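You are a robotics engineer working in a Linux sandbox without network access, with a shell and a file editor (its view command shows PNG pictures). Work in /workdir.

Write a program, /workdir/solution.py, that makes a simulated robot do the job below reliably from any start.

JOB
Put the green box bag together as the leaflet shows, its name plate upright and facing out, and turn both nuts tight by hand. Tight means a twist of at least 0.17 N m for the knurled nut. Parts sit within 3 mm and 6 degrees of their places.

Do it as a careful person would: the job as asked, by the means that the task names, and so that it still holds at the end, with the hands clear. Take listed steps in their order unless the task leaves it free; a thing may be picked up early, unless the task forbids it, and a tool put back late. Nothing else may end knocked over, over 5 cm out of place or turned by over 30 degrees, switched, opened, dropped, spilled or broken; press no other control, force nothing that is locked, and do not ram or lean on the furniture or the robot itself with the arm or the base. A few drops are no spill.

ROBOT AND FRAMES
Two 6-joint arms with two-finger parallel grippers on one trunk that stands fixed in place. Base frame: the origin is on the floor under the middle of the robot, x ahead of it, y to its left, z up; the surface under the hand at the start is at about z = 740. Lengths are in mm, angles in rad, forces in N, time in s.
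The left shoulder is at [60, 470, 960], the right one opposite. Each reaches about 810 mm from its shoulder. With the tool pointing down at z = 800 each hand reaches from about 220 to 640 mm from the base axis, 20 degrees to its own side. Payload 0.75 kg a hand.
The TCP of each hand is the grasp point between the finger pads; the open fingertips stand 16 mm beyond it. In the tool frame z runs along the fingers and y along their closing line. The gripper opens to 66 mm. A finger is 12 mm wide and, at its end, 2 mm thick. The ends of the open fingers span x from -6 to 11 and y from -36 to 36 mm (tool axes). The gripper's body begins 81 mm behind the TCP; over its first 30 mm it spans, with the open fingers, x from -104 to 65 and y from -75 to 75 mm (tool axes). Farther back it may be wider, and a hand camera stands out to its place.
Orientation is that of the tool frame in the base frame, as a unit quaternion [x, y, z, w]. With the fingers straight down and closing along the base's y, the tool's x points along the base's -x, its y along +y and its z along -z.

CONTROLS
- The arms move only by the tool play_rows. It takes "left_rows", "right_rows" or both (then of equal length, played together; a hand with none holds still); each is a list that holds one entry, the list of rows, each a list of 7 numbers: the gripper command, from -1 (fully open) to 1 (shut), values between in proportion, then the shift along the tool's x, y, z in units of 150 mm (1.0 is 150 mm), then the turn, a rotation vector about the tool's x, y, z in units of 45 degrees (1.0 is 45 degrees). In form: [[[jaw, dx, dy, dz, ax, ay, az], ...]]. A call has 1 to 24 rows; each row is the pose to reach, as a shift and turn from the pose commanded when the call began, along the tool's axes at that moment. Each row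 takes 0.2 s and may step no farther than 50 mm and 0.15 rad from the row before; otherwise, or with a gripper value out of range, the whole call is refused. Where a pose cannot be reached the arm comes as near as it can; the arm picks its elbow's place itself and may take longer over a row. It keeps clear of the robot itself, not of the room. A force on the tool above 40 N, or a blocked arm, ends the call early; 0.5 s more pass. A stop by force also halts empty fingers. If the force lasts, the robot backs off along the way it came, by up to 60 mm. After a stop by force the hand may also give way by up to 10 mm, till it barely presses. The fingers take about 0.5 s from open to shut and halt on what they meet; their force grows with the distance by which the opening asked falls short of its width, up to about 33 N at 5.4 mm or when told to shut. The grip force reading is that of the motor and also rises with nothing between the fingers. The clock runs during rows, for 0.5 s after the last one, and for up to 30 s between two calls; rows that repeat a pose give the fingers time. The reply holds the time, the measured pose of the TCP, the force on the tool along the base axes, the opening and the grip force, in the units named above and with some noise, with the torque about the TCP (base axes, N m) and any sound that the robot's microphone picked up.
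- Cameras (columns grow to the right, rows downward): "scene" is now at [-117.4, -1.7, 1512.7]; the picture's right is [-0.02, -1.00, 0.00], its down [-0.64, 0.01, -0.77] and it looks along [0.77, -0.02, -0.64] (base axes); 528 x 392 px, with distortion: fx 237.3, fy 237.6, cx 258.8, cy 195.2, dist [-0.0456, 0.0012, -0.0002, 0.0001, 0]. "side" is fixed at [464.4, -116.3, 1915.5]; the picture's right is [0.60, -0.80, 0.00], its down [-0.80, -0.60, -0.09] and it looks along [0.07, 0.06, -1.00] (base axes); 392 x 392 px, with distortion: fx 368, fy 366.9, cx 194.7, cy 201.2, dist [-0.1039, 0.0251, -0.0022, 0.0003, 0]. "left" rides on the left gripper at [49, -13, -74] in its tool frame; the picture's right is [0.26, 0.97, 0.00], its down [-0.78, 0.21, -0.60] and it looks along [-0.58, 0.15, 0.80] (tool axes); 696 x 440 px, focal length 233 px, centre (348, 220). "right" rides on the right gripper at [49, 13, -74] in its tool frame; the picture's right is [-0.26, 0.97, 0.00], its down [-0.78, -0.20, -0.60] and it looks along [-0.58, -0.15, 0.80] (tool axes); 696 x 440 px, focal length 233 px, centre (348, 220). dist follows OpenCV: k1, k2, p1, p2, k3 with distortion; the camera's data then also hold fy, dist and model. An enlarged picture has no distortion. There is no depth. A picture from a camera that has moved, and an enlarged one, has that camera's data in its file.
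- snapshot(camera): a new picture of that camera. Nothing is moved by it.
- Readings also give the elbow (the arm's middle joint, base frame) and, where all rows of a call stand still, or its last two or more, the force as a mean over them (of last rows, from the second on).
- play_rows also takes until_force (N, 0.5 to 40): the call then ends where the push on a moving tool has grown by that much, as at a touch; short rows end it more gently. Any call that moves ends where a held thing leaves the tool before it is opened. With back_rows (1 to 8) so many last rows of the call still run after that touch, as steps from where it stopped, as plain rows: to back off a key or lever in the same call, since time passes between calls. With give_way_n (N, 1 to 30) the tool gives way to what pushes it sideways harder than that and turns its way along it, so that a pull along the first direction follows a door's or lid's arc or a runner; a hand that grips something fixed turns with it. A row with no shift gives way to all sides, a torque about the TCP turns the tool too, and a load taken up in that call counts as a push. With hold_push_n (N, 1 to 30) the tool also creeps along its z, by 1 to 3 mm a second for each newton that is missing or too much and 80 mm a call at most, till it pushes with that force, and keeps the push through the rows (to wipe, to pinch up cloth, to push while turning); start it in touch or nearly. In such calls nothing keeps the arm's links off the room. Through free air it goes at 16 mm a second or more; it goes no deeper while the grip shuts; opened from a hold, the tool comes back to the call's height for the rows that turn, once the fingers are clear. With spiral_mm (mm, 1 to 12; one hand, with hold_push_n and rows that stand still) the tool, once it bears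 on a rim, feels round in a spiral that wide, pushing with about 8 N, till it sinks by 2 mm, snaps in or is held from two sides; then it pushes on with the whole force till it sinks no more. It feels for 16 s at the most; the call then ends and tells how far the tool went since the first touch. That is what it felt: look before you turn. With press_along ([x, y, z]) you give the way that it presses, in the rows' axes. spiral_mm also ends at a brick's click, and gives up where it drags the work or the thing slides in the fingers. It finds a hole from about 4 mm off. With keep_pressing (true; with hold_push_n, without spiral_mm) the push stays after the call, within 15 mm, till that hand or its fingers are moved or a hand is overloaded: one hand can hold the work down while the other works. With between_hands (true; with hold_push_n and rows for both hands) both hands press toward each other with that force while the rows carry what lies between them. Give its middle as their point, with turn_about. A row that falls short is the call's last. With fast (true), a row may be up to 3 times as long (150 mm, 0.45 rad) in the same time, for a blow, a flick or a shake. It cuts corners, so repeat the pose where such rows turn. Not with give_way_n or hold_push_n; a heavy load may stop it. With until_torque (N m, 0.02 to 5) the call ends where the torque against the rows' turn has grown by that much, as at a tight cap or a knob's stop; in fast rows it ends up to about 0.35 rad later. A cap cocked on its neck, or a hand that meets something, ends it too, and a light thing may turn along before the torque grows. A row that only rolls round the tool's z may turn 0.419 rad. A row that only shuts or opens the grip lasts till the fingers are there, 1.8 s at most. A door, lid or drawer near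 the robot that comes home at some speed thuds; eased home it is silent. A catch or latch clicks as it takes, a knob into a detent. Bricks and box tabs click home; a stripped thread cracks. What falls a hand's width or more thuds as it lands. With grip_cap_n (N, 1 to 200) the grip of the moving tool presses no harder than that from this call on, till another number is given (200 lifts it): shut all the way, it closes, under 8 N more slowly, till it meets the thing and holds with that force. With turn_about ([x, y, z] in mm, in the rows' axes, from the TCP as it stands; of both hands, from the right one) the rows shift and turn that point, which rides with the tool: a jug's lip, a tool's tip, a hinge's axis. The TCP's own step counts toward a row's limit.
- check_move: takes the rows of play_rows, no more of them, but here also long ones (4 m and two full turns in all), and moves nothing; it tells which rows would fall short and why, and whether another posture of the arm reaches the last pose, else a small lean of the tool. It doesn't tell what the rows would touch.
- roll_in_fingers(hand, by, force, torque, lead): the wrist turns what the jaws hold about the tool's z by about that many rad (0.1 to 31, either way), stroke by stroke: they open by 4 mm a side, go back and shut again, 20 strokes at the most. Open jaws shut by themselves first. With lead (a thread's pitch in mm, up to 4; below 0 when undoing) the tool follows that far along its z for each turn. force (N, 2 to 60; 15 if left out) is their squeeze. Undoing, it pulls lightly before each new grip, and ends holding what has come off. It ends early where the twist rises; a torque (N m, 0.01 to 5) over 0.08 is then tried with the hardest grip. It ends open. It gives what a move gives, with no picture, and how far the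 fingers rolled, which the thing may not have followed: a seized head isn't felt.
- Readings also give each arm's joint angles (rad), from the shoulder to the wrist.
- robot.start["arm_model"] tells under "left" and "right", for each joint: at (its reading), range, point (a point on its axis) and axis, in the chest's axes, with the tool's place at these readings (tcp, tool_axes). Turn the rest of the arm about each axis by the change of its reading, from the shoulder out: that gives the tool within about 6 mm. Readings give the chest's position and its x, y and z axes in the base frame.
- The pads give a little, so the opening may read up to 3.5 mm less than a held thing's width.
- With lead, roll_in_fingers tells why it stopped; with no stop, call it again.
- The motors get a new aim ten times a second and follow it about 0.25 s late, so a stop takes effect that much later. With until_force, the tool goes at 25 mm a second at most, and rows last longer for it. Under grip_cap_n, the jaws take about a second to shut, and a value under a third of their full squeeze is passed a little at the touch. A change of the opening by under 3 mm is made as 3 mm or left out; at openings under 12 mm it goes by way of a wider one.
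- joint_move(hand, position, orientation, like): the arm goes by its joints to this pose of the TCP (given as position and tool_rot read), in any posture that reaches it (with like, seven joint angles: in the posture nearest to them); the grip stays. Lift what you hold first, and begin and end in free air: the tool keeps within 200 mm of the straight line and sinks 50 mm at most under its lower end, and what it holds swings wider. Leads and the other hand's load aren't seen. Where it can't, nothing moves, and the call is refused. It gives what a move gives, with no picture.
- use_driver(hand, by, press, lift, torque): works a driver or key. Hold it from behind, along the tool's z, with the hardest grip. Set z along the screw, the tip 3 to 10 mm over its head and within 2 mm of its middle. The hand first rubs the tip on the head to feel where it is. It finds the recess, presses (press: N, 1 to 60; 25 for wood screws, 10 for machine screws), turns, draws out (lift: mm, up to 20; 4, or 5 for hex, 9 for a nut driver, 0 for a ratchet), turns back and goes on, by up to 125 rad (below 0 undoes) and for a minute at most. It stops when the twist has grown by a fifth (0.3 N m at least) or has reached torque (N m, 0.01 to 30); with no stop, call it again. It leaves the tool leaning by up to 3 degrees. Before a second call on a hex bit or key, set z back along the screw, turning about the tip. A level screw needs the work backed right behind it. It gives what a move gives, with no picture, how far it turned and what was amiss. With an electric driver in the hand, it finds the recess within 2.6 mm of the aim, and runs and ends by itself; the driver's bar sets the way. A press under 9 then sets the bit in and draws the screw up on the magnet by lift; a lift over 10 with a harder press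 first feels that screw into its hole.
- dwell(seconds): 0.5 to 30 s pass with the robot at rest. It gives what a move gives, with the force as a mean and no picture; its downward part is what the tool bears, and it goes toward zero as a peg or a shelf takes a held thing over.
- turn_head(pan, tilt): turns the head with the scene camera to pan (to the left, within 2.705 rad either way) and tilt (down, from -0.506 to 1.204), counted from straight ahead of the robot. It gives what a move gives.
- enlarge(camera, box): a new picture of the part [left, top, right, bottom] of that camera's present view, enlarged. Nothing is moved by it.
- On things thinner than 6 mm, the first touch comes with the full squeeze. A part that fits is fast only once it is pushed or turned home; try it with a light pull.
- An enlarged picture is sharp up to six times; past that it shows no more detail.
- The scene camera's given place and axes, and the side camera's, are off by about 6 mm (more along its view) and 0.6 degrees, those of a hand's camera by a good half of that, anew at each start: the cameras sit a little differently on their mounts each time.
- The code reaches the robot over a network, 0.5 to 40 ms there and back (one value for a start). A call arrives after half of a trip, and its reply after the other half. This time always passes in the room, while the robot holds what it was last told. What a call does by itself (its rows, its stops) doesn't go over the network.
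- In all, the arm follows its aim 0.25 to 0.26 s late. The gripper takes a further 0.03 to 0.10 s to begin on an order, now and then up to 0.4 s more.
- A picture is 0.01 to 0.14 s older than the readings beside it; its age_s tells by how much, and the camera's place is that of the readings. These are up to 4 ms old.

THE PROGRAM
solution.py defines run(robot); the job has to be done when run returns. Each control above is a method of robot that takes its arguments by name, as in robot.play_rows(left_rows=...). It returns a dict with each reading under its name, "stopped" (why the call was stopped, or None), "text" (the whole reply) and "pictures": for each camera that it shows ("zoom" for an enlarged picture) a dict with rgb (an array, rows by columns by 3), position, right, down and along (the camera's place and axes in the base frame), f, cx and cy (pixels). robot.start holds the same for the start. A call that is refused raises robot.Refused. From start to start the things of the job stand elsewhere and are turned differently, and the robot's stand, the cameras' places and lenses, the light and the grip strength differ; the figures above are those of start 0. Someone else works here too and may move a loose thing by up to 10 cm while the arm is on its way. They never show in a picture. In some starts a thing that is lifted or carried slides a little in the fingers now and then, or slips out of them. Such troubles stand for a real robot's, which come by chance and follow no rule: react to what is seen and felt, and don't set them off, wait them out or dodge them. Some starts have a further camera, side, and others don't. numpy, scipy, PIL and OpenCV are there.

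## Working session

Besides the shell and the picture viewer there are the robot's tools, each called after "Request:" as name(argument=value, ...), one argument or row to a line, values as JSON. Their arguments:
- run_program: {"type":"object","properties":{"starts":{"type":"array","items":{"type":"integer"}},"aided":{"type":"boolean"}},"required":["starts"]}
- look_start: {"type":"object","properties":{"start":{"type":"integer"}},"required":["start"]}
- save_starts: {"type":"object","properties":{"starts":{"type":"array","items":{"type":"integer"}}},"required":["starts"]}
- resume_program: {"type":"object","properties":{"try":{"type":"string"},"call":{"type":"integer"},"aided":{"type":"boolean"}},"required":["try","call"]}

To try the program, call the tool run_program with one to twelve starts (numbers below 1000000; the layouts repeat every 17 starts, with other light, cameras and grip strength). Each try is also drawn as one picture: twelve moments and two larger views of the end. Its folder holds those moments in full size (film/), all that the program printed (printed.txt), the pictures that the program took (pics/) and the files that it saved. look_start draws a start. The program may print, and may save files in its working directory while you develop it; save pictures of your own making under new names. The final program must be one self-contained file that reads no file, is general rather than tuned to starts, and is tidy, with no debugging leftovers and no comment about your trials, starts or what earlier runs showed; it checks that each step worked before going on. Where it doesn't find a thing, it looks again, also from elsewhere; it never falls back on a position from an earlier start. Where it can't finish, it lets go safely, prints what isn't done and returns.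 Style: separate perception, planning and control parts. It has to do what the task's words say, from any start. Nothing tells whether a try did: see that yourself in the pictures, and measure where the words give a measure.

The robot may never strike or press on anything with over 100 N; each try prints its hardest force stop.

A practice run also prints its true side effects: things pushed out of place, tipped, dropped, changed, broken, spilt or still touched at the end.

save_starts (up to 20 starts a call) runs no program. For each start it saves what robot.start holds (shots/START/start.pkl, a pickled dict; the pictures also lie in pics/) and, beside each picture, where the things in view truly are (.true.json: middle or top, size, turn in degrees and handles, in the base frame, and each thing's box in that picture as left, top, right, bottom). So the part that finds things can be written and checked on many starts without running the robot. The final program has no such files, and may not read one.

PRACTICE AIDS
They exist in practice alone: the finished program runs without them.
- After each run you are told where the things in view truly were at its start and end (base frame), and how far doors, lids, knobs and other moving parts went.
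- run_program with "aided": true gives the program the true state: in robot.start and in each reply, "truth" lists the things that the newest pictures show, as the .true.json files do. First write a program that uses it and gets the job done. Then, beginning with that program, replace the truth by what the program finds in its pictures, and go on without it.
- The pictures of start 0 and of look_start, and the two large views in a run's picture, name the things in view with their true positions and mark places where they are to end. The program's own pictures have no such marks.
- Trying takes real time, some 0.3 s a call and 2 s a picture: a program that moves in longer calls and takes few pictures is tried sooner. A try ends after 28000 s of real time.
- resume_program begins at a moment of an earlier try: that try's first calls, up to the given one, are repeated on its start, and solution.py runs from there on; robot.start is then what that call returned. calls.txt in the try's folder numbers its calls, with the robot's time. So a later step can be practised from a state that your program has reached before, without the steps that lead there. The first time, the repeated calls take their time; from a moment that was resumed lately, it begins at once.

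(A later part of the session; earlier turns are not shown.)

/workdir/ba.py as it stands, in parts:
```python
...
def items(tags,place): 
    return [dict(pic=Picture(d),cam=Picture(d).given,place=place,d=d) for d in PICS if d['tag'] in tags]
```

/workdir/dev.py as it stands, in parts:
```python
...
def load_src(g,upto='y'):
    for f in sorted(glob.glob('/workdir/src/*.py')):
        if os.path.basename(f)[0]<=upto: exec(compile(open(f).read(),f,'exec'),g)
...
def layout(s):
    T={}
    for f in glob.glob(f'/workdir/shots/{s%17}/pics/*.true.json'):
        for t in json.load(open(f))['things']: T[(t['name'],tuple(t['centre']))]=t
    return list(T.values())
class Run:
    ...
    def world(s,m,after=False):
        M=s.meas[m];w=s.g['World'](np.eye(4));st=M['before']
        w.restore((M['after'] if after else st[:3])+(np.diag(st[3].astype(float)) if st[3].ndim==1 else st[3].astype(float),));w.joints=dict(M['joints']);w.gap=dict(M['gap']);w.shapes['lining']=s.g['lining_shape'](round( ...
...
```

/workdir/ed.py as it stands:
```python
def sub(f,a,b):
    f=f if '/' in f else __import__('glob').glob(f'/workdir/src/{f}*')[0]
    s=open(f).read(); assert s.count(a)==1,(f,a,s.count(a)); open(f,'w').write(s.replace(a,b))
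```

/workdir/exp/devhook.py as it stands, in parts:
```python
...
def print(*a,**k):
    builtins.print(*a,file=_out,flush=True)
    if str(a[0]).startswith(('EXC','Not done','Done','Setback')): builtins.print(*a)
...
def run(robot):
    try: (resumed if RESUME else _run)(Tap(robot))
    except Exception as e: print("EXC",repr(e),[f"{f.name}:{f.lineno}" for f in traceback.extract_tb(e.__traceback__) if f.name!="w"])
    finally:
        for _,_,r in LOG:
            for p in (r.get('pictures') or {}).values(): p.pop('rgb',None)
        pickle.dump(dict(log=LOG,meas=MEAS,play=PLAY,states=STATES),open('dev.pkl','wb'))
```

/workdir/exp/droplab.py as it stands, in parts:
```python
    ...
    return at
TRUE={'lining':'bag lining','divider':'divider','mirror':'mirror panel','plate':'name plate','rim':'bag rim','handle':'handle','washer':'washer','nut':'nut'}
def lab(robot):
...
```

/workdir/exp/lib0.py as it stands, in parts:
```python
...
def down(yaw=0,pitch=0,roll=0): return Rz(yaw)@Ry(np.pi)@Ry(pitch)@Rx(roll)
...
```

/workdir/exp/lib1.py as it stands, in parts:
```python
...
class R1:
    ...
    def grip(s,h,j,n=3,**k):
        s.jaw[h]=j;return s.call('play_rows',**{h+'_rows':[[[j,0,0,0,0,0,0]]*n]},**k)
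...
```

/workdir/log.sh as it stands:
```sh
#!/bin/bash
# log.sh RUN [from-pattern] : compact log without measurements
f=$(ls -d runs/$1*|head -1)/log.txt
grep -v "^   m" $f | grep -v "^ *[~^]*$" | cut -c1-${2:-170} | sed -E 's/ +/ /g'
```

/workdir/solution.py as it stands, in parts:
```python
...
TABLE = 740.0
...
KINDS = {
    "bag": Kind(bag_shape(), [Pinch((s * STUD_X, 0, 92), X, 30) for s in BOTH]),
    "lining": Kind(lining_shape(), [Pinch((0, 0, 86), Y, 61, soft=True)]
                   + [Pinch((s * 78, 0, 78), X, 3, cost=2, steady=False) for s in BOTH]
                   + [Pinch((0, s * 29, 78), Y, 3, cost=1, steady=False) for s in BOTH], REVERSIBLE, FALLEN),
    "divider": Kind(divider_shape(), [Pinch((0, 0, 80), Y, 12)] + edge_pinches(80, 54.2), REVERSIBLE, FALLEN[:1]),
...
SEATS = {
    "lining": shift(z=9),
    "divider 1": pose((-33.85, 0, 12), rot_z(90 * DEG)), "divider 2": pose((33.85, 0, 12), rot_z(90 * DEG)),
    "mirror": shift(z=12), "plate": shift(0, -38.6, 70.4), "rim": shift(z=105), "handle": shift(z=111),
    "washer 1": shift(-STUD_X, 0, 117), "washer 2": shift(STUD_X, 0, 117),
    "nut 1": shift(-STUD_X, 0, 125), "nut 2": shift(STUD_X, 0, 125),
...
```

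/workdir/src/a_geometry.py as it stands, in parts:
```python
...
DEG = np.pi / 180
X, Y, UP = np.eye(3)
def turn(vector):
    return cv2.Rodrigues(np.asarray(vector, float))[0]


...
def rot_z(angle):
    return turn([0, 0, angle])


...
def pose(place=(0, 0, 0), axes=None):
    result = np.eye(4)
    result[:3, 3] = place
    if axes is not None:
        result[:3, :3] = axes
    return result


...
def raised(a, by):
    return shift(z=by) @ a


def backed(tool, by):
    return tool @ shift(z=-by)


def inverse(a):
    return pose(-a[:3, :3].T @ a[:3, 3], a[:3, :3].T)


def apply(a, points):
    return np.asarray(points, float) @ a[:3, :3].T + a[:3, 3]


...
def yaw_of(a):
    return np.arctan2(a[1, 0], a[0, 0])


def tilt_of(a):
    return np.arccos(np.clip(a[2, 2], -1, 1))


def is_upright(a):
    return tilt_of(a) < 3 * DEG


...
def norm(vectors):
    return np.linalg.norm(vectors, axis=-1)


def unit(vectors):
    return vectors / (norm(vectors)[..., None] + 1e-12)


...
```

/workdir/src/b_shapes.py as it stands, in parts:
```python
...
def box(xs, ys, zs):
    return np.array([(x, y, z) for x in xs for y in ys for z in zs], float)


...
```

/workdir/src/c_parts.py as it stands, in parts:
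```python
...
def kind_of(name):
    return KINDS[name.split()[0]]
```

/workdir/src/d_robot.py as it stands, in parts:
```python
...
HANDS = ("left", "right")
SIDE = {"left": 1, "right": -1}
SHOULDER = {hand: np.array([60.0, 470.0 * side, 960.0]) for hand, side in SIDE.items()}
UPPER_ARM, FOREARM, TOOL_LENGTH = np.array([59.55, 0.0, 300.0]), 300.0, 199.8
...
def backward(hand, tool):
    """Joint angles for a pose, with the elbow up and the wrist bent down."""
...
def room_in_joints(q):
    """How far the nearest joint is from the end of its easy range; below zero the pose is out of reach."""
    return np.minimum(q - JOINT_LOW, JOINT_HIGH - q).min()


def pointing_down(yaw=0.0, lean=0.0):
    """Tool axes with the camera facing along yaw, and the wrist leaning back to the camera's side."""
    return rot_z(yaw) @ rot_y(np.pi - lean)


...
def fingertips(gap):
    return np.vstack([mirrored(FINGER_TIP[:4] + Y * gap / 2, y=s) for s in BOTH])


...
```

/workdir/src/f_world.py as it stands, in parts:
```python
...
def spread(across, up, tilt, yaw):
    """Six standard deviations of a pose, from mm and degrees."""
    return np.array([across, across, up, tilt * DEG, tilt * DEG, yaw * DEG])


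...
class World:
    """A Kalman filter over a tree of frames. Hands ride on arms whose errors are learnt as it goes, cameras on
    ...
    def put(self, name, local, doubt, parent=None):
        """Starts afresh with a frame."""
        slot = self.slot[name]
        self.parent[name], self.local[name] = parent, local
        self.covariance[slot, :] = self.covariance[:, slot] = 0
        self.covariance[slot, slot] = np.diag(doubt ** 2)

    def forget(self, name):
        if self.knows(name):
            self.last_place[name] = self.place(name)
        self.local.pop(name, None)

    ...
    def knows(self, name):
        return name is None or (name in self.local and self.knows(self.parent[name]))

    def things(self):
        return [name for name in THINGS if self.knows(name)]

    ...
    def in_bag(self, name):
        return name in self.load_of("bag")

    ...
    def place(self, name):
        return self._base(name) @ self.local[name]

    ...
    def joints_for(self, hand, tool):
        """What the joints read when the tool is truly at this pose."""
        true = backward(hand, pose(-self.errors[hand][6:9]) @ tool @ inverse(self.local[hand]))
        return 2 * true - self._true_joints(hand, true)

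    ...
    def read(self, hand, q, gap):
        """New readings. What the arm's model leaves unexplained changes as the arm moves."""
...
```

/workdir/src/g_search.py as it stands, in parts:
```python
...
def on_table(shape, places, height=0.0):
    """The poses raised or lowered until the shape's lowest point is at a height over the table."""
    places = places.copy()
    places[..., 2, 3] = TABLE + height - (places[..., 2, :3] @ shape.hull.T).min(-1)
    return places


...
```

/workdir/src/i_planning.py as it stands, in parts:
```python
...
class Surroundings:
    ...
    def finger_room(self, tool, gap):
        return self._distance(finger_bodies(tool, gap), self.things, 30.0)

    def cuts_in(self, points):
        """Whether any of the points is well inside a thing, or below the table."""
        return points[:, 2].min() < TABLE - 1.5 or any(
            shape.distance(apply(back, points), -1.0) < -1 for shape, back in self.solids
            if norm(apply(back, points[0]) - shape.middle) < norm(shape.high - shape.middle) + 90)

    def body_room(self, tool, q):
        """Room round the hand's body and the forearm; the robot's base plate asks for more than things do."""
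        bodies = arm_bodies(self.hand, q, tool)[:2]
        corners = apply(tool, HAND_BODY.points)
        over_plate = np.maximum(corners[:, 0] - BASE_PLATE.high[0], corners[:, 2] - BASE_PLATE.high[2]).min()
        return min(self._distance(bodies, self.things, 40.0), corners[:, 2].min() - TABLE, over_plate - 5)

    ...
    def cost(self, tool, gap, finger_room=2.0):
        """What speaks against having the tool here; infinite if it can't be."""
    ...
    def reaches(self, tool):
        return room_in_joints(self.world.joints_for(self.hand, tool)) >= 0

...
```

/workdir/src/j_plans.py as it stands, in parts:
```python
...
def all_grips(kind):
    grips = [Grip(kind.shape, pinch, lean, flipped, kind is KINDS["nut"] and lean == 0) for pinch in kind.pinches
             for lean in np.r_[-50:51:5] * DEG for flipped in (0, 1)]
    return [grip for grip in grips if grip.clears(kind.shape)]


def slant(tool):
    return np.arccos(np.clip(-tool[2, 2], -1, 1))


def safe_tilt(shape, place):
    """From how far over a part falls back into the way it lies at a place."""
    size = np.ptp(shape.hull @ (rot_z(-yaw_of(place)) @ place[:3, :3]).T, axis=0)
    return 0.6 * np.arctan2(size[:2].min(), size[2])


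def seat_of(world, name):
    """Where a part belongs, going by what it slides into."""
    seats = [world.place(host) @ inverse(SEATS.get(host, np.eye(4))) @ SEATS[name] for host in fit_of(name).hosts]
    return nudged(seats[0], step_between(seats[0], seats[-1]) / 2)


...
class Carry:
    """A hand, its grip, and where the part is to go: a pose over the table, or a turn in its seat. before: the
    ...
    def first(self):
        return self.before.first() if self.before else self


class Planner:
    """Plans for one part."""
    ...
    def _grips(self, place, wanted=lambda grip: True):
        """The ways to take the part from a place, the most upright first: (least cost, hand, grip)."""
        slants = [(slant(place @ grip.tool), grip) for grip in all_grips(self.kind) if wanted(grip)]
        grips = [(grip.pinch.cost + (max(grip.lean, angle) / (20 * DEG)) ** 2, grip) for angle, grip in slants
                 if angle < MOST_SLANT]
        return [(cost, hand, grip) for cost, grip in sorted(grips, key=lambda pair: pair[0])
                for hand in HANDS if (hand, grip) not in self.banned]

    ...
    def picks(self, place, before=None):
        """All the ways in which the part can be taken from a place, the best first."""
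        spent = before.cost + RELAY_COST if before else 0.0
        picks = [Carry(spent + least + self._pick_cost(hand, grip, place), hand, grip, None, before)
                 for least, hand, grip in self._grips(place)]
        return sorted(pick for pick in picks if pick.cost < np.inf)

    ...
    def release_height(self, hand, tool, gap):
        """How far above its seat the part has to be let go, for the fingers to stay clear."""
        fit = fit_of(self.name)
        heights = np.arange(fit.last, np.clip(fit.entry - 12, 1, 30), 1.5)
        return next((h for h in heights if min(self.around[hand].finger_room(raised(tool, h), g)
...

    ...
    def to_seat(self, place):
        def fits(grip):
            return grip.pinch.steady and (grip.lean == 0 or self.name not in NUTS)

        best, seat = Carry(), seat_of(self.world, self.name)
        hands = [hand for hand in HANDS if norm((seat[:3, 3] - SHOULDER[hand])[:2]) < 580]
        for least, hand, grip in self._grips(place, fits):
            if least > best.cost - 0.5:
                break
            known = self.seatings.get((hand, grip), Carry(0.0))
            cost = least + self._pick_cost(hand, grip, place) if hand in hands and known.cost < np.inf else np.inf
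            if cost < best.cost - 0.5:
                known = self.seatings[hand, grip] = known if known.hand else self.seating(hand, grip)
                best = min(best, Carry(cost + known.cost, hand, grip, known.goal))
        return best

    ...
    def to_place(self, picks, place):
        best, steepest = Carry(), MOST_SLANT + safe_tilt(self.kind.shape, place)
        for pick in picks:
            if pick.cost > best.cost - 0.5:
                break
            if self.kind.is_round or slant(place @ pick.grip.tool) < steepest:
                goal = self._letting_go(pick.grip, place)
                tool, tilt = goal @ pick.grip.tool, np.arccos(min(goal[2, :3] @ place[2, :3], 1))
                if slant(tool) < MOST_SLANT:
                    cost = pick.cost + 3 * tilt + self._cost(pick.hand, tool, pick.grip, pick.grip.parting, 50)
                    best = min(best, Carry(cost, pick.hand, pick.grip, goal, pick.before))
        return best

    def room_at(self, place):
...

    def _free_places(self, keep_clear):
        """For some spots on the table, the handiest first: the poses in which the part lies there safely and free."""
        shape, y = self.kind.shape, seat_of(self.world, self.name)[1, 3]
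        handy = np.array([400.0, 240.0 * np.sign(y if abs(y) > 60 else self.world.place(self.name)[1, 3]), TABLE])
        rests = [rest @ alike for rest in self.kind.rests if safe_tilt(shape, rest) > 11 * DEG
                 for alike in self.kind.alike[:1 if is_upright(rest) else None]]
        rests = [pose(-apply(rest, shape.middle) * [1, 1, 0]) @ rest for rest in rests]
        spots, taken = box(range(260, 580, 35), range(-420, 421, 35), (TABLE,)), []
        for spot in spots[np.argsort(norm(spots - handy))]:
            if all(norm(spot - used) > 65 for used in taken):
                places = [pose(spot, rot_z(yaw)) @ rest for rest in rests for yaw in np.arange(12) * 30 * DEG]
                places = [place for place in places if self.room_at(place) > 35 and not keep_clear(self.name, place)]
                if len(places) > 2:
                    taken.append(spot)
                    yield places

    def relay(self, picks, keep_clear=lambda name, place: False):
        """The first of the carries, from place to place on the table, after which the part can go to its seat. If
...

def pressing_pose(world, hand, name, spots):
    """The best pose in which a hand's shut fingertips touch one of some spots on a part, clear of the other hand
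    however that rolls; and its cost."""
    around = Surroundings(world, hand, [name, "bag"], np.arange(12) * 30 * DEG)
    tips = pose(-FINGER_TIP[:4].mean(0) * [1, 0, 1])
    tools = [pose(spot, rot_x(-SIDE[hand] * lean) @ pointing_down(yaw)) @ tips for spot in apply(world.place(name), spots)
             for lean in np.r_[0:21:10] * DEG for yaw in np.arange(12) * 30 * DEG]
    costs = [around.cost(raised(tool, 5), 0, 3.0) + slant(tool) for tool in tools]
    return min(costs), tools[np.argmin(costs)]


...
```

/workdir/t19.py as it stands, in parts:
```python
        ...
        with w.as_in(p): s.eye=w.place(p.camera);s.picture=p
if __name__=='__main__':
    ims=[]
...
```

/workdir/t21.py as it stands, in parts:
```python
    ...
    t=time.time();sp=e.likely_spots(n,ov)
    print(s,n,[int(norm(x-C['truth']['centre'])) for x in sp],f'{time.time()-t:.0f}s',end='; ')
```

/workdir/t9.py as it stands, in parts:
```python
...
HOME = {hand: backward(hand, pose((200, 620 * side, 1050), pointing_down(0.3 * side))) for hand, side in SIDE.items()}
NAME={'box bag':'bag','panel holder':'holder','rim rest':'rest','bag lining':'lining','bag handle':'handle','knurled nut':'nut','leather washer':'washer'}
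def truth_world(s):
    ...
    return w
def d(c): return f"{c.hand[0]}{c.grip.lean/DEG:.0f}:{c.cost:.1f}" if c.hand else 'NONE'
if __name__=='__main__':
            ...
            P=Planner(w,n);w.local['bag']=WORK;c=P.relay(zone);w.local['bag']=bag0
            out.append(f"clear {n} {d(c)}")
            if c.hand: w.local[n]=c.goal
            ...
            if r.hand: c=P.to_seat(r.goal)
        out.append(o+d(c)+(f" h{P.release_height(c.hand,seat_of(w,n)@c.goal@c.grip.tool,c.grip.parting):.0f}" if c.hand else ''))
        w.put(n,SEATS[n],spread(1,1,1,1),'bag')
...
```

```bash
cd /workdir && cat > t22.py <<'EOF'
# offline planning test on truth layouts
from dev import *
load_src(globals(),'j')
HOME = {hand: backward(hand, pose((200, 620 * side, 1050), pointing_down(0.3 * side))) for hand, side in SIDE.items()}
NAME={'box bag':'bag','panel holder':'holder','rim rest':'rest','bag lining':'lining','bag handle':'handle','knurled nut':'nut','leather washer':'washer'}
WORK_PLACE = pose((264, 12, TABLE), rot_z(-90 * DEG))
def in_work_place(name, place):
    points = apply(inverse(WORK_PLACE) @ place, kind_of(name).shape.cloud)
    return (np.abs(points[:, :2]) < (165, 95)).all(1).any()
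def truth_world(s):
    w=World(np.eye(4))
    for h in HANDS: w.read(h,HOME[h],66)
    L=layout(s)
    if not any(t['name']=='panel holder' for t in L):
        if s==13: L.append(dict(name='panel holder',centre=[612,208],yaw=-70))
        if s==14: L.append(dict(name='panel holder',centre=[600,373],yaw=-101))
    for t in sorted(L,key=lambda t:-t['centre'][1]):
        n=NAME.get(t['name'])
        if not n: continue
        if n in('nut','washer'): n+=' 1' if n+' 1' not in w.local else ' 2'
        T=pose((t['centre'][0]+4*(n=='bag'),t['centre'][1],TABLE),rot_z(t['yaw']*DEG));w.put(n,T,spread(1,1,1,1))
    return w
def d(c): return f"{c.hand[0]}{c.grip.lean/DEG:.0f}:{c.cost:.1f}" if c.hand else 'NONE'
if __name__=='__main__':
  print({k:len(all_grips(v)) for k,v in KINDS.items()})
  for s in map(int,sys.argv[1:]):
    w=truth_world(s);t=time.time();out=[]
    bag0=w.place('bag')
    for n in SEATS:
        if w.knows(n) and in_work_place(n,w.place(n)):
            P=Planner(w,n);picks=P.picks(w.place(n));w.local['bag']=WORK_PLACE;c=P.relay(picks,in_work_place);w.local['bag']=bag0
            out.append(f"clear {n} {d(c)}")
            if c.hand: w.put(n,c.goal,spread(1,1,1,1))
    P=Planner(w,'bag');c=P.to_place(P.picks(w.place('bag')),WORK_PLACE);out.append('bag '+d(c));w.local['bag']=WORK_PLACE
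    for n in SEATS:
        if not w.knows(n): out.append(n+' ?');w.put(n,SEATS[n],spread(1,1,1,1),'bag');continue
        t1=time.time();P=Planner(w,n);c=P.to_seat(w.place(n));o=f"{n[:3]} "
        if not c.hand:
            r=P.relay(P.picks(w.place(n)));o+=f"R({d(r)} {r.goal[:2,3].astype(int) if r.hand else ''} {time.time()-t1:.0f}s) "
            if r.hand: c=P.to_seat(r.goal)
        out.append(o+d(c)+(f" h{P.release_height(c.hand,seat_of(w,n)@c.goal@c.grip.tool,c.grip.parting):.0f}" if c.hand else ''))
        w.put(n,SEATS[n],spread(1,1,1,1),'bag')
    print(s,f'{time.time()-t:.0f}s',' | '.join(out),flush=True)
EOF
(timeout 550 python3 t22.py 0 1 2 3 4 5 6 7 8 > /tmp/a.txt 2>&1 &  timeout 550 python3 t22.py 9 10 11 12 13 14 15 16 > /tmp/b.txt 2>&1; wait); cat /tmp/a.txt /tmp/b.txt
```

```text
{'bag': 68, 'lining': 294, 'divider': 504, 'mirror': 504, 'plate': 504, 'rim': 320, 'handle': 1049, 'washer': 504, 'nut': 2016, 'holder': 0, 'rest': 0}
0 76s bag r0:0.1 | lin R(l25:4.1 [295 245] 29s) l0:2.2 h19 | div l0:0.1 h0 | div l0:0.1 h0 | mir l0:0.1 h0 | pla l0:2.0 h15 | rim r0:0.1 h0 | han r40:6.0 h0 | was R(r30:4.0 [470  70] 4s) l5:0.8 h0 | was r0:0.2 h0 | nut l0:0.1 h0 | nut R(l30:4.8 [ 400 -105] 41s) r0:0.1 h0
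1 66s clear nut 1 l5:0.4 | clear nut 2 r15:1.9 | bag r0:0.1 | lin l20:4.2 h19 | div l0:0.1 h0 | div l0:0.1 h0 | mir l0:0.1 h0 | pla l0:2.0 h15 | rim r0:0.1 h0 | han r0:0.1 h0 | was R(r25:4.5 [435  70] 2s) l5:0.3 h0 | was r0:0.5 h0 | nut l0:0.1 h0 | nut r0:0.3 h0
2 70s clear nut 1 l0:0.1 | bag r0:0.1 | lin l15:3.9 h19 | div l0:0.1 h0 | div l0:0.1 h0 | mir l0:0.1 h0 | pla l0:2.0 h15 | rim r0:0.1 h0 | han R(r15:4.7 [ 400 -140] 15s) r0:0.0 h0 | was R(r25:3.3 [435  70] 6s) l5:0.3 h0 | was r0:0.2 h0 | nut l0:0.1 h0 | nut r0:2.8 h0
3 42s clear nut 2 r5:0.3 | bag r0:0.1 | lin l15:2.8 h19 | div l0:0.1 h0 | div l0:0.1 h0 | mir l0:0.1 h0 | pla l0:2.0 h15 | rim r0:0.1 h0 | han r0:0.1 h0 | was R(NONE  4s) NONE | was r10:1.6 h0 | nut l0:1.5 h0 | nut r0:0.3 h0
4 17s clear nut 2 r5:0.5 | bag r0:0.1 | lin l10:2.6 h19 | div l0:0.1 h0 | div l0:0.1 h0 | mir l0:0.1 h0 | pla l0:2.0 h15 | rim ? | han R(r25:5.8 [ 400 -175] 3s) r0:0.0 h0 | was l20:2.7 h0 | was r10:1.7 h0 | nut l0:0.7 h0 | nut r0:0.1 h0
5 55s bag l0:0.1 | lin l10:2.8 h19 | div l0:0.1 h0 | div l0:0.1 h0 | mir l0:0.1 h0 | pla l0:2.0 h15 | rim ? | han R(r10:2.3 [ 470 -245] 7s) r0:0.0 h0 | was l35:4.7 h0 | was r25:3.5 h0 | nut l0:0.1 h0 | nut R(l30:4.9 [ 400 -105] 46s) r0:0.1 h0
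6 48s clear handle r0:0.0 | bag r0:0.1 | lin R(l20:4.0 [330 280] 20s) l0:2.2 h19 | div l0:0.1 h0 | div l0:0.1 h0 | mir l0:0.1 h0 | pla l0:2.0 h15 | rim ? | han r0:0.0 h0 | was R(r30:5.6 [400 105] 2s) l0:0.5 h0 | was r0:0.3 h0 | nut l0:0.1 h0 | nut R(r10:0.5 [ 470 -245] 13s) r0:0.0 h0
7 31s clear nut 2 r0:0.1 | bag r0:0.1 | lin l0:2.2 h19 | div l0:0.1 h0 | div l0:0.2 h0 | mir l5:1.0 h0 | pla l20:4.6 h15 | rim r0:0.1 h0 | han r15:2.0 h0 | was R(r30:5.8 [400 105] 2s) l0:0.3 h0 | was r5:0.5 h0 | nut l0:0.1 h0 | nut r0:0.2 h0
8 82s clear nut 1 l0:0.1 | bag r0:0.1 | lin R(l20:3.4 [470 350] 28s) l0:2.2 h19 | div l0:0.1 h0 | div l0:0.1 h0 | mir l0:0.1 h0 | pla l15:3.1 h15 | rim r0:0.1 h0 | han r0:0.1 h0 | was R(r30:4.9 [400 105] 7s) l0:0.5 h0 | was r15:1.2 h0 | nut l0:0.0 h0 | nut R(r10:1.1 [ 470 -245] 15s) r0:0.0 h0
{'bag': 68, 'lining': 294, 'divider': 504, 'mirror': 504, 'plate': 504, 'rim': 320, 'handle': 1049, 'washer': 504, 'nut': 2016, 'holder': 0, 'rest': 0}
9 92s clear nut 1 l0:0.0 | bag r0:0.1 | lin l30:6.3 h19 | div l0:0.1 h0 | div l0:0.1 h0 | mir l0:0.1 h0 | pla l5:2.1 h15 | rim r0:0.1 h0 | han r5:0.4 h0 | was R(r35:6.7 [400 105] 1s) l0:0.3 h0 | was r0:0.3 h0 | nut l0:0.1 h0 | nut R(l20:3.4 [400 -70] 42s) r0:0.1 h0
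10 49s clear washer 1 l20:2.0 | bag r0:0.1 | lin l35:7.5 h19 | div l0:0.1 h0 | div l0:0.1 h0 | mir l0:0.1 h0 | pla l0:2.0 h15 | rim ? | han R(r30:5.2 [ 365 -175] 3s) r0:0.0 h0 | was l0:0.3 h0 | was r0:0.2 h0 | nut l0:2.0 h0 | nut R(l30:4.8 [ 400 -105] 41s) r0:0.1 h0
11 46s clear nut 2 r15:1.4 | bag r0:0.1 | lin l45:11.2 h19 | div l0:0.1 h0 | div l0:0.1 h0 | mir l0:0.1 h0 | pla l10:2.3 h15 | rim r0:0.1 h0 | han R(r25:3.9 [ 400 -245] 9s) r0:0.0 h0 | was R(r35:6.8 [400 105] 1s) l0:0.5 h0 | was r5:0.5 h0 | nut l0:0.3 h0 | nut r0:0.1 h0
12 49s clear washer 2 r0:0.0 | bag l0:0.1 | lin l10:2.7 h19 | div l0:0.1 h0 | div l0:0.1 h0 | mir l0:0.1 h0 | pla l0:2.0 h15 | rim r0:0.1 h0 | han R(r20:3.9 [ 295 -245] 12s) r0:0.0 h0 | was l30:3.9 h0 | was r0:0.3 h0 | nut l0:0.4 h0 | nut R(l30:4.8 [ 400 -105] 31s) r0:0.1 h0
13 44s clear nut 1 l15:0.8 | bag r0:0.1 | lin l0:2.2 h19 | div l0:0.1 h0 | div l10:0.4 h0 | mir l20:2.0 h0 | pla l50:14.9 h15 | rim r0:0.1 h0 | han R(r5:1.1 [ 330 -315] 16s) r0:0.0 h0 | was l25:4.1 h0 | was r0:0.2 h0 | nut l0:0.0 h0 | nut R(r35:4.8 [ 400 -245] 11s) r0:0.0 h0
14 22s clear washer 2 r0:0.0 | clear nut 2 r25:3.2 | bag l0:0.1 | lin l35:7.4 h19 | div l0:0.1 h0 | div l0:0.1 h0 | mir l0:0.1 h0 | pla l5:2.2 h15 | rim R(r30:5.8 [ 400 -420] 2s) r0:0.0 h0 | han r0:0.0 h0 | was l10:2.1 h0 | was r0:0.3 h0 | nut l0:0.1 h0 | nut r0:0.2 h0
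15 32s bag r0:0.1 | lin R(l30:4.6 [330 245] 22s) l0:2.2 h19 | div l0:0.1 h0 | div l0:0.1 h0 | mir l0:0.4 h0 | pla l15:3.6 h15 | rim ? | han R(r0:6.1 [ 400 -175] 5s) r0:0.0 h0 | was R(r30:5.0 [400 105] 4s) l0:0.3 h0 | was r0:0.3 h0 | nut l0:1.4 h0 | nut r0:3.2 h0
16 24s bag r0:0.1 | lin l15:2.7 h19 | div l0:0.1 h0 | div l0:0.1 h0 | mir l0:0.1 h0 | pla l0:2.0 h15 | rim r0:0.1 h0 | han R(r5:1.6 [ 365 -315] 10s) r0:0.0 h0 | was l20:2.9 h0 | was r10:1.3 h0 | nut l0:0.2 h0 | nut R(l30:5.0 [ 400 -105] 12s) r0:0.1 h0
```

```bash
cd /workdir && cat > t23.py <<'EOF'
from t22 import *
s=3;w=truth_world(s)
for n in w.things(): print(n,w.place(n)[:3,3],yaw_of(w.place(n))/DEG)
w.local['bag']=WORK_PLACE
for n in list(SEATS)[:7]: w.put(n,SEATS[n],spread(1,1,1,1),'bag')
P=Planner(w,'washer 1');pl=w.place('washer 1')
print(len(P.picks(pl)))
import collections
C=collections.Counter()
for least,hand,grip in P._grips(pl):
    tool=pl@grip.tool;a=P.around[hand]
    top=raised(tool,50)
    if norm(apply(top, (0, 0, -TOOL_LENGTH)) - SHOULDER[hand]) > 615: C[hand,'far']+=1;continue
    if not a.reaches(top): C[hand,'top']+=1;continue
    q=w.joints_for(hand,tool)
    if room_in_joints(q)<0: C[hand,'joints']+=1;continue
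    f=a.finger_room(tool,grip.opening);b=a.body_room(tool,q)
    C[hand,round(grip.lean/DEG),f>2,b>7,a.cuts_in(apply(tool,fingertips(grip.opening))),a.cost(backed(tool,grip.depth+STAND_OFF),grip.opening,0.)<np.inf]+=1
for k,v in C.items(): print(k,v)
EOF
python3 t23.py; ./log.sh 029 150 2>/dev/null | grep -n "take.*washer" | head
```

```text
bag [ 470. -100.  740.] -90.0
holder [406. 177. 740.] -83.0
rest [ 416. -352.  740.] -104.0
lining [599. 172. 740.] 144.0
divider 1 [393.69 277.25 746.  ] -83.0
divider 2 [401.86 210.75 746.  ] -83.0
mirror [410.63 139.28 746.  ] -83.0
plate [418.92  71.79 746.  ] -83.0
rim [ 416. -352.  754.] -104.0
handle [ 563. -286.  740.] -86.0
washer 1 [ 319. -195.  740.] 73.0
washer 2 [ 622. -232.  740.] 41.0
nut 1 [317. 200. 740.] 123.0
nut 2 [263. -13. 740.] 49.00000000000001
229
('left', 'far') 455
('right', 0, np.True_, np.True_, False, np.True_) 19
('right', 'top') 63
('right', 0, True, np.False_, False, np.True_) 4
('right', 5, np.True_, np.True_, False, np.True_) 39
('right', 5, np.True_, np.False_, False, np.True_) 3
('right', 5, True, np.False_, False, False) 3
('right', 10, np.True_, np.False_, False, False) 8
('right', 10, True, np.True_, False, np.True_) 35
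('right', 10, True, np.False_, False, np.True_) 2
('right', 15, np.True_, np.False_, False, False) 13
('right', 15, True, np.True_, False, np.True_) 23
('right', 15, True, np.False_, False, np.True_) 2
('right', 'joints') 21
('right', 20, np.True_, np.False_, False, False) 15
('right', 20, True, np.True_, False, np.True_) 19
('right', 20, True, np.False_, False, np.True_) 1
('right', 20, np.True_, np.True_, False, False) 1
('right', 25, np.True_, np.False_, False, False) 17
('right', 25, True, np.True_, False, np.True_) 19
('right', 30, np.True_, np.False_, False, False) 18
('right', 30, True, np.True_, False, np.True_) 20
('left', 'top') 29
('right', 35, np.True_, np.False_, False, False) 18
('right', 35, True, np.True_, False, np.True_) 19
('right', 35, True, np.True_, False, False) 2
('left', 'joints') 18
('right', 40, np.True_, np.False_, False, False) 21
('right', 40, True, np.True_, False, np.True_) 19
('right', 40, True, np.True_, False, False) 1
('right', 45, np.True_, np.False_, False, False) 17
('right', 45, np.True_, np.False_, False, np.True_) 8
('right', 45, True, np.True_, False, np.True_) 12
('right', 45, np.False_, np.False_, False, False) 3
('left', 45, np.True_, np.False_, False, False) 2
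('right', 50, np.True_, np.False_, False, False) 18
('right', 50, np.True_, np.True_, False, np.True_) 5
('right', 50, np.True_, np.False_, False, np.True_) 12
('right', 50, np.False_, np.False_, False, False) 4
```

```bash
cd /workdir && cat > /tmp/p.py <<'EOF'
from ed import sub
s=open('/workdir/src/j_plans.py').read()
a=s.index("    def _free_places(self, keep_clear):");b=s.index("def pressing_pose(")
new='''    def _rests(self):
        """The ways in which the part lies safely, round its middle. One that stands as it should isn't laid down."""
        shape = self.kind.shape
        rests = [rest @ alike for rest in self.kind.rests if safe_tilt(shape, rest) > 11 * DEG
                 for alike in self.kind.alike[:1 if is_upright(rest) else None]]
        rests = rests[:1] if is_upright(rests[0]) and is_upright(self.world.place(self.name)) else rests
        return [pose(-apply(rest, shape.middle) * [1, 1, 0]) @ rest for rest in rests]

    def _free_places(self, keep_clear, hands):
        """For the spots on the table that one of some hands gets to, the handiest first: the poses in which the part
        lies free there."""
        y, rests = seat_of(self.world, self.name)[1, 3], self._rests()
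        handy = np.array([400.0, 240.0 * np.sign(y if abs(y) > 60 else self.world.place(self.name)[1, 3]), TABLE])
        spots, taken = box(range(260, 620, 35), range(-420, 421, 35), (TABLE,)), []
        for spot in spots[np.argsort(norm(spots - handy))]:
            if all(norm(spot - used) > 50 for used in taken) and any(within_reach(hand, spot) for hand in hands):
                places = [pose(spot, rot_z(yaw)) @ rest for rest in rests
                          for yaw in np.arange(0, 360, 180 if self.kind.is_round and is_upright(rest) else 30) * DEG]
                places = [place for place in places if self.room_at(place) > 35 and not keep_clear(self.name, place)]
                if len(places) > len(rests):
                    taken.append(spot)
                    yield places

    def relay(self, picks, keep_clear=lambda name, place: False):
        """The first of the carries, from place to place on the table, after which the part can go to its seat. If
        none leads there, just a carry to a free place, of infinite cost."""
        anywhere = Carry()
        for _ in range(3):
            reached, ways = [], []
            for places in islice(self._free_places(keep_clear, {pick.hand for pick in picks}), 14):
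                carries = [(self.to_place(picks, place), place) for place in places]
                carries = sorted((pair for pair in carries if pair[0].hand), key=lambda pair: pair[0])
                reached += [carries] * bool(carries)
                costs = ((carry.cost + self.to_seat(place).cost, carry) for carry, place in carries)
                ways += islice((way for way in costs if way[0] < np.inf), 2)
                if len(ways) >= 5:
                    break
            if ways:
                return min(ways)[1].first()
            anywhere = anywhere if anywhere.hand or not reached else reached[0][0][0]
            picks = sorted(pick for carries in reached[:2] for carry, place in carries for pick in self.picks(place, carry))
            picks = sorted({(pick.hand, pick.grip): pick for pick in picks[::-1]}.values())
        return Carry(np.inf, anywhere.hand, anywhere.grip, anywhere.goal)


'''
open('/workdir/src/j_plans.py','w').write(s[:a]+new+s[b:])
sub('j','''def safe_tilt(shape, place):''','''def within_reach(hand, point, reach=680.0):
    """Whether a point over the table isn't plainly too far for a hand."""
    return norm((point - SHOULDER[hand])[:2]) < reach


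def safe_tilt(shape, place):''')
sub('j','''if norm((seat[:3, 3] - SHOULDER[hand])[:2]) < 580]''','''if within_reach(hand, seat[:3, 3], 580)]''')
sub('j','''        return [(cost, hand, grip) for cost, grip in sorted(grips, key=lambda pair: pair[0])
                for hand in HANDS if (hand, grip) not in self.banned]''','''        hands = [hand for hand in HANDS if within_reach(hand, apply(place, self.kind.shape.middle), 830)]
        return [(cost, hand, grip) for cost, grip in sorted(grips, key=lambda pair: pair[0])
                for hand in hands if (hand, grip) not in self.banned]''')
EOF
PYTHONPATH=. python3 /tmp/p.py; cat > t24.py <<'EOF'
from t22 import *
import cProfile,pstats
s=10;w=truth_world(s);w.local['bag']=WORK_PLACE
for n in list(SEATS)[:-1]: w.put(n,SEATS[n],spread(1,1,1,1),'bag')
n='nut 2';all_grips(kind_of(n))
def f():
    P=Planner(w,n);c=P.to_seat(w.place(n));r=P.relay(P.picks(w.place(n)));print(d(c),d(r),r.goal[:3,3])
cProfile.run('f()','/tmp/prof');pstats.Stats('/tmp/prof').sort_stats('cumtime').print_stats(22)
EOF
python3 t24.py | cut -c1-150 | head -40
```

```text
NONE l15:2.4 [400. -35. 740.]
Fri Jan  1 19:37:22 2027    /tmp/prof

         4523860 function calls (4523540 primitive calls) in 7.364 seconds

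   Ordered by: cumulative time
   List reduced from 227 to 22 due to restriction <22>

   ncalls  tottime  percall  cumtime  percall filename:lineno(function)
        1    0.000    0.000    7.365    7.365 {built-in method builtins.exec}
        1    0.000    0.000    7.365    7.365 <string>:1(<module>)
        1    0.000    0.000    7.365    7.365 /workdir/t24.py:6(f)
     6358    0.019    0.000    6.869    0.001 /workdir/src/j_plans.py:107(_cost)
     2783    0.018    0.000    5.774    0.002 /workdir/src/i_planning.py:51(cost)
        1    0.000    0.000    5.266    5.266 /workdir/src/j_plans.py:224(relay)
       28    0.032    0.001    4.389    0.157 /workdir/src/j_plans.py:185(to_place)
     4815    0.728    0.000    3.268    0.001 /workdir/src/i_planning.py:25(_distance)
     1706    0.004    0.000    2.374    0.001 /workdir/src/j_plans.py:124(_pick_cost)
     2253    0.016    0.000    2.307    0.001 /workdir/src/i_planning.py:41(body_room)
        1    0.003    0.003    2.095    2.095 /workdir/src/j_plans.py:127(picks)
     5347    0.035    0.000    2.026    0.000 /workdir/src/f_world.py:113(joints_for)
   230983    1.967    0.000    1.967    0.000 {method 'reduce' of 'numpy.ufunc' objects}
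   102739    0.040    0.000    1.806    0.000 {method 'all' of 'numpy.ndarray' objects}
    16436    0.983    0.000    1.744    0.000 /workdir/src/b_shapes.py:136(distance)
     5349    0.023    0.000    1.632    0.000 /workdir/src/f_world.py:97(_true_joints)
     5349    0.043    0.000    1.528    0.000 /workdir/src/d_robot.py:55(weight_on_joints)
     2562    0.004    0.000    1.334    0.001 /workdir/src/i_planning.py:32(finger_room)
     1869    0.004    0.000    1.071    0.001 /workdir/src/i_planning.py:35(cuts_in)
     2017    0.002    0.000    1.065    0.001 {built-in method builtins.any}
     8595    0.072    0.000    1.062    0.000 /workdir/src/i_planning.py:37(<genexpr>)
```

```bash
cd /workdir && cat > /tmp/p.py <<'EOF'
from ed import sub
sub('j','''                places = [pose(spot, rot_z(yaw)) @ rest for rest in rests
                          for yaw in np.arange(0, 360, 180 if self.kind.is_round and is_upright(rest) else 30) * DEG]
''','''                places = [pose(spot, rot_z(yaw)) @ rest for rest in rests for yaw in np.arange(12) * 30 * DEG]
''')
sub('j','''                if len(places) > len(rests):''','''                if len(places) > 2:''')
sub('j','''        best, steepest = Carry(), MOST_SLANT + safe_tilt(self.kind.shape, place)
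''','''        best, steepest, tried = Carry(), MOST_SLANT + safe_tilt(self.kind.shape, place), set()
''')
sub('j','''                if slant(tool) < MOST_SLANT:
                    cost = pick.cost + 3 * tilt''','''                key = pick.hand, *tool.round(2).flat
                if slant(tool) < MOST_SLANT and key not in tried:
                    tried.add(key)
                    cost = pick.cost + 3 * tilt''')
EOF
PYTHONPATH=. python3 /tmp/p.py; python3 t24.py | head -4
cat > t25.py <<'EOF'
# Monte-Carlo: lying poses -> can the planner get the part to its seat?
from t22 import *
rng=np.random.default_rng(int(sys.argv[1]));names=sys.argv[3:];N=int(sys.argv[2])
order=list(SEATS)
for n in names:
  n=n.replace('_',' ');kind=kind_of(n)
  for k in range(N):
    s=rng.integers(17);w=truth_world(s);start=w.place(n) if w.knows(n) else pose((450,-300,TABLE));w.local['bag']=WORK_PLACE
    for m in order[:order.index(n)]: w.put(m,SEATS[m],spread(1,1,1,1),'bag')
    for m in w.things():
        if m in SEATS and m!=n and not w.in_bag(m) and in_work_place(m,w.place(m)): w.forget(m)
    w.put(n,start,spread(1,1,1,1));P=Planner(w,n)
    rests=[r@a for r in kind.rests[(1 if n[:3] in('div','mir','pla') else 0):] for a in kind.alike]
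    while True:
        f=rng.uniform(0,1);at=start[:3,3]*f+seat_of(w,n)[:3,3]*(1-f)+rng.normal(size=3)*40;at[2]=TABLE
        r=rng.integers(len(rests));pl=pose(at,rot_z(rng.uniform(0,6.3)))@pose(-apply(rests[r],kind.shape.middle)*[1,1,0])@rests[r]
        pts=apply(pl,kind.shape.cloud)
        if P.room_at(pl)>0.5 and pts[:,0].min()>185 and not P.around['left'].cuts_in(pts[::5]): break
    w.put(n,pl,spread(1,1,1,1));t=time.time();out=[];room=P.room_at(pl)
    for hop in range(4):
        P=Planner(w,n);c=P.to_seat(w.place(n))
        if c.hand: out.append('SEAT '+d(c));break
        pk=P.picks(w.place(n))
        if not pk: out.append('NOPICK');break
        c=P.relay(pk)
        if not c.hand: out.append('NOPLACE');break
        g=c.goal;rs=[r_@a for r_ in kind.rests for a in kind.alike];rest=max(rs,key=lambda r_:r_[2,:3]@g[2,:3])
        ax=np.cross(g[:3,:3]@rest[2,:3],UP);fin=on_table(kind.shape,pose(g[:3,3],turn(unit(ax)*np.arcsin(min(norm(ax),1)))@g[:3,:3]))
        out.append(f"{d(c)}>{g[:2,3].astype(int)} tilt {tilt_of(g)/DEG:.0f}/{tilt_of(fin)/DEG:.0f}");w.put(n,fin,spread(1,1,1,1))
    print(n,'L',s,at[:2].astype(int),f'tilt {tilt_of(pl)/DEG:.0f} room {room:.0f} {time.time()-t:.0f}s',' | '.join(out),flush=True)
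EOF
(timeout 560 python3 t25.py 1 10 divider_1 plate mirror handle > /tmp/a.txt 2>&1 &  timeout 560 python3 t25.py 2 10 lining nut_1 washer_2 rim > /tmp/b.txt 2>&1; wait); cat /tmp/a.txt /tmp/b.txt
```

```text
NONE l15:2.4 [400. -35. 740.]
Fri Jan  1 19:37:48 2027    /tmp/prof

         3008824 function calls (3008504 primitive calls) in 4.764 seconds
divider 1 L 8 [362 161] tilt 90 room 24 2s l5:4.2>[377 276] tilt 90/90 | SEAT l40:11.4
divider 1 L 12 [431 491] tilt 90 room 11 3s l0:4.5>[330 305] tilt 90/90 | SEAT l40:11.7
divider 1 L 6 [411 196] tilt 90 room 25 7s l0:6.6>[438 372] tilt 90/90 | SEAT l45:6.5
divider 1 L 12 [327  97] tilt 90 room 2 0s SEAT r40:11.0
divider 1 L 11 [432 322] tilt 90 room 22 0s SEAT l45:6.5
divider 1 L 4 [405 333] tilt 90 room 15 7s l10:7.1>[367 340] tilt 83/90 | SEAT l45:5.9
divider 1 L 12 [330 182] tilt 90 room 4 4s l0:6.5>[330 305] tilt 90/90 | SEAT l40:11.7
divider 1 L 6 [315 186] tilt 90 room 25 3s l5:6.9>[439 371] tilt 94/90 | SEAT l45:6.6
divider 1 L 5 [403 284] tilt 90 room 21 0s SEAT l45:7.4
divider 1 L 12 [371  56] tilt 90 room 22 3s l5:4.2>[295 165] tilt 90/90 | SEAT l40:11.9
plate L 1 [368 179] tilt 90 room 22 2s l0:4.2>[365 299] tilt 90/90 | SEAT l40:11.8
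plate L 13 [363  40] tilt 90 room 26 3s r20:8.6>[400  19] tilt 90/90 | SEAT l40:11.2
plate L 5 [382 224] tilt 90 room 26 0s SEAT l45:13.7
plate L 9 [492  64] tilt 90 room 5 1s l15:4.9>[322 231] tilt 90/90 | SEAT l40:10.8
plate L 1 [378  92] tilt 90 room 35 1s l10:4.6>[365 299] tilt 90/90 | SEAT l40:11.8
plate L 4 [431 128] tilt 90 room 4 1s l0:4.2>[349 280] tilt 90/90 | SEAT l40:11.5
plate L 7 [477  34] tilt 90 room 5 1s l15:4.9>[322 231] tilt 90/90 | SEAT l40:10.8
plate L 16 [385 186] tilt 90 room 28 0s SEAT l40:12.3
plate L 7 [349   8] tilt 90 room 16 0s NOPICK
plate L 9 [381  51] tilt 90 room 39 1s l10:7.5>[400 299] tilt 90/90 | SEAT l40:11.8
mirror L 2 [377  58] tilt 90 room 29 7s l0:6.8>[238 206] tilt 90/90 | SEAT l40:10.8
mirror L 4 [355 189] tilt 90 room 15 4s l0:6.8>[365 341] tilt 90/90 | SEAT l40:10.5
mirror L 1 [378 199] tilt 90 room 12 9s l0:6.8>[238 206] tilt 90/90 | SEAT l40:10.8
mirror L 5 [364 159] tilt 90 room 27 3s l0:7.2>[422 136] tilt 90/90 | SEAT l40:11.7
mirror L 16 [354 143] tilt 90 room 56 0s SEAT l40:12.5
mirror L 2 [382  74] tilt 90 room 13 3s l0:4.4>[330 271] tilt 90/90 | SEAT l40:12.5
mirror L 9 [379  55] tilt 90 room 29 35s l0:6.8>[387 276] tilt 90/90 | l0:6.8>[387 276] tilt 90/90 | l0:6.8>[387 276] tilt 90/90 | l0:6.8>[387 276] tilt 90/90
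mirror L 9 [349  66] tilt 90 room 44 28s l5:6.8>[321 316] tilt 86/90 | l0:6.7>[321 314] tilt 90/90 | l0:6.7>[321 314] tilt 90/90 | l0:6.7>[321 314] tilt 90/90
mirror L 6 [394  84] tilt 90 room 30 1s l5:4.1>[291 258] tilt 90/90 | SEAT l40:13.4
mirror L 9 [362 158] tilt 90 room 38 8s l0:6.8>[295 201] tilt 90/90 | SEAT l40:11.7
handle L 12 [615 -73] tilt 96 room 49 21s r25:6.9>[ 260 -316] tilt 96/96 | r35:8.9>[ 337 -281] tilt 12/0 | SEAT r0:0.1
handle L 8 [ 333 -140] tilt 0 room 27 0s SEAT r0:0.2
handle L 4 [418 -26] tilt 0 room 60 0s SEAT r0:0.4
handle L 0 [ 632 -258] tilt 96 room 12 21s r10:4.6>[ 241 -213] tilt 96/96 | r30:7.9>[ 334 -215] tilt 12/0 | SEAT r0:0.0
handle L 15 [ 371 -140] tilt 0 room 11 0s SEAT r0:0.1
handle L 12 [548 -80] tilt 96 room 49 21s r15:4.8>[ 241 -248] tilt 96/96 | r30:7.9>[ 301 -212] tilt 12/0 | SEAT r0:0.0
handle L 6 [338  -6] tilt 0 room 4 2s r0:2.1>[ 365 -175] tilt 0/0 | SEAT r0:0.0
handle L 0 [ 493 -118] tilt 96 room 3 4s r30:8.0>[ 334 -215] tilt 12/0 | SEAT r0:0.0
handle L 6 [353  31] tilt 96 room 10 28s l10:4.5>[368 296] tilt 96/96 | l30:8.2>[334 344] tilt 12/0 | SEAT l0:0.1
handle L 6 [368 -96] tilt 0 room 12 0s SEAT r5:0.2
lining L 14 [408  82] tilt 90 room 48 0s NOPICK
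lining L 14 [387  93] tilt 90 room 23 0s NOPICK
lining L 14 [424 133] tilt 180 room 32 0s NOPICK
lining L 8 [673 174] tilt 90 room 38 5s l45:7.7>[338 315] tilt 10/0 | SEAT l0:2.2
lining L 1 [457  24] tilt 0 room 57 0s SEAT l10:3.2
lining L 11 [399 109] tilt 90 room 40 0s NOPICK
lining L 3 [597  93] tilt 0 room 55 0s SEAT l20:4.0
lining L 11 [664 191] tilt 180 room 13 0s NOPICK
lining L 10 [608 147] tilt 0 room 60 2s l15:3.1>[330 280] tilt 0/0 | SEAT l0:2.2
lining L 12 [584 205] tilt 180 room 17 0s NOPICK
nut 1 L 3 [326 117] tilt 86 room 13 4s l35:6.2>[471 318] tilt 20/0 | SEAT l0:0.1
nut 1 L 3 [269 190] tilt 163 room 57 119s l20:7.4>[470 255] tilt 112/86 | l20:3.6>[470 250] tilt 29/0 | SEAT l0:0.1
nut 1 L 0 [396 243] tilt 163 room 50 168s l25:4.5>[400 255] tilt 112/86 | l20:3.7>[332 249] tilt 29/0 | SEAT l0:0.1
nut 1 L 13 [326 164] tilt 163 room 31 130s l35:5.0>[400 256] tilt 90/86 | l20:3.6>[465 242] tilt 29/0 | SEAT l0:0.1
```

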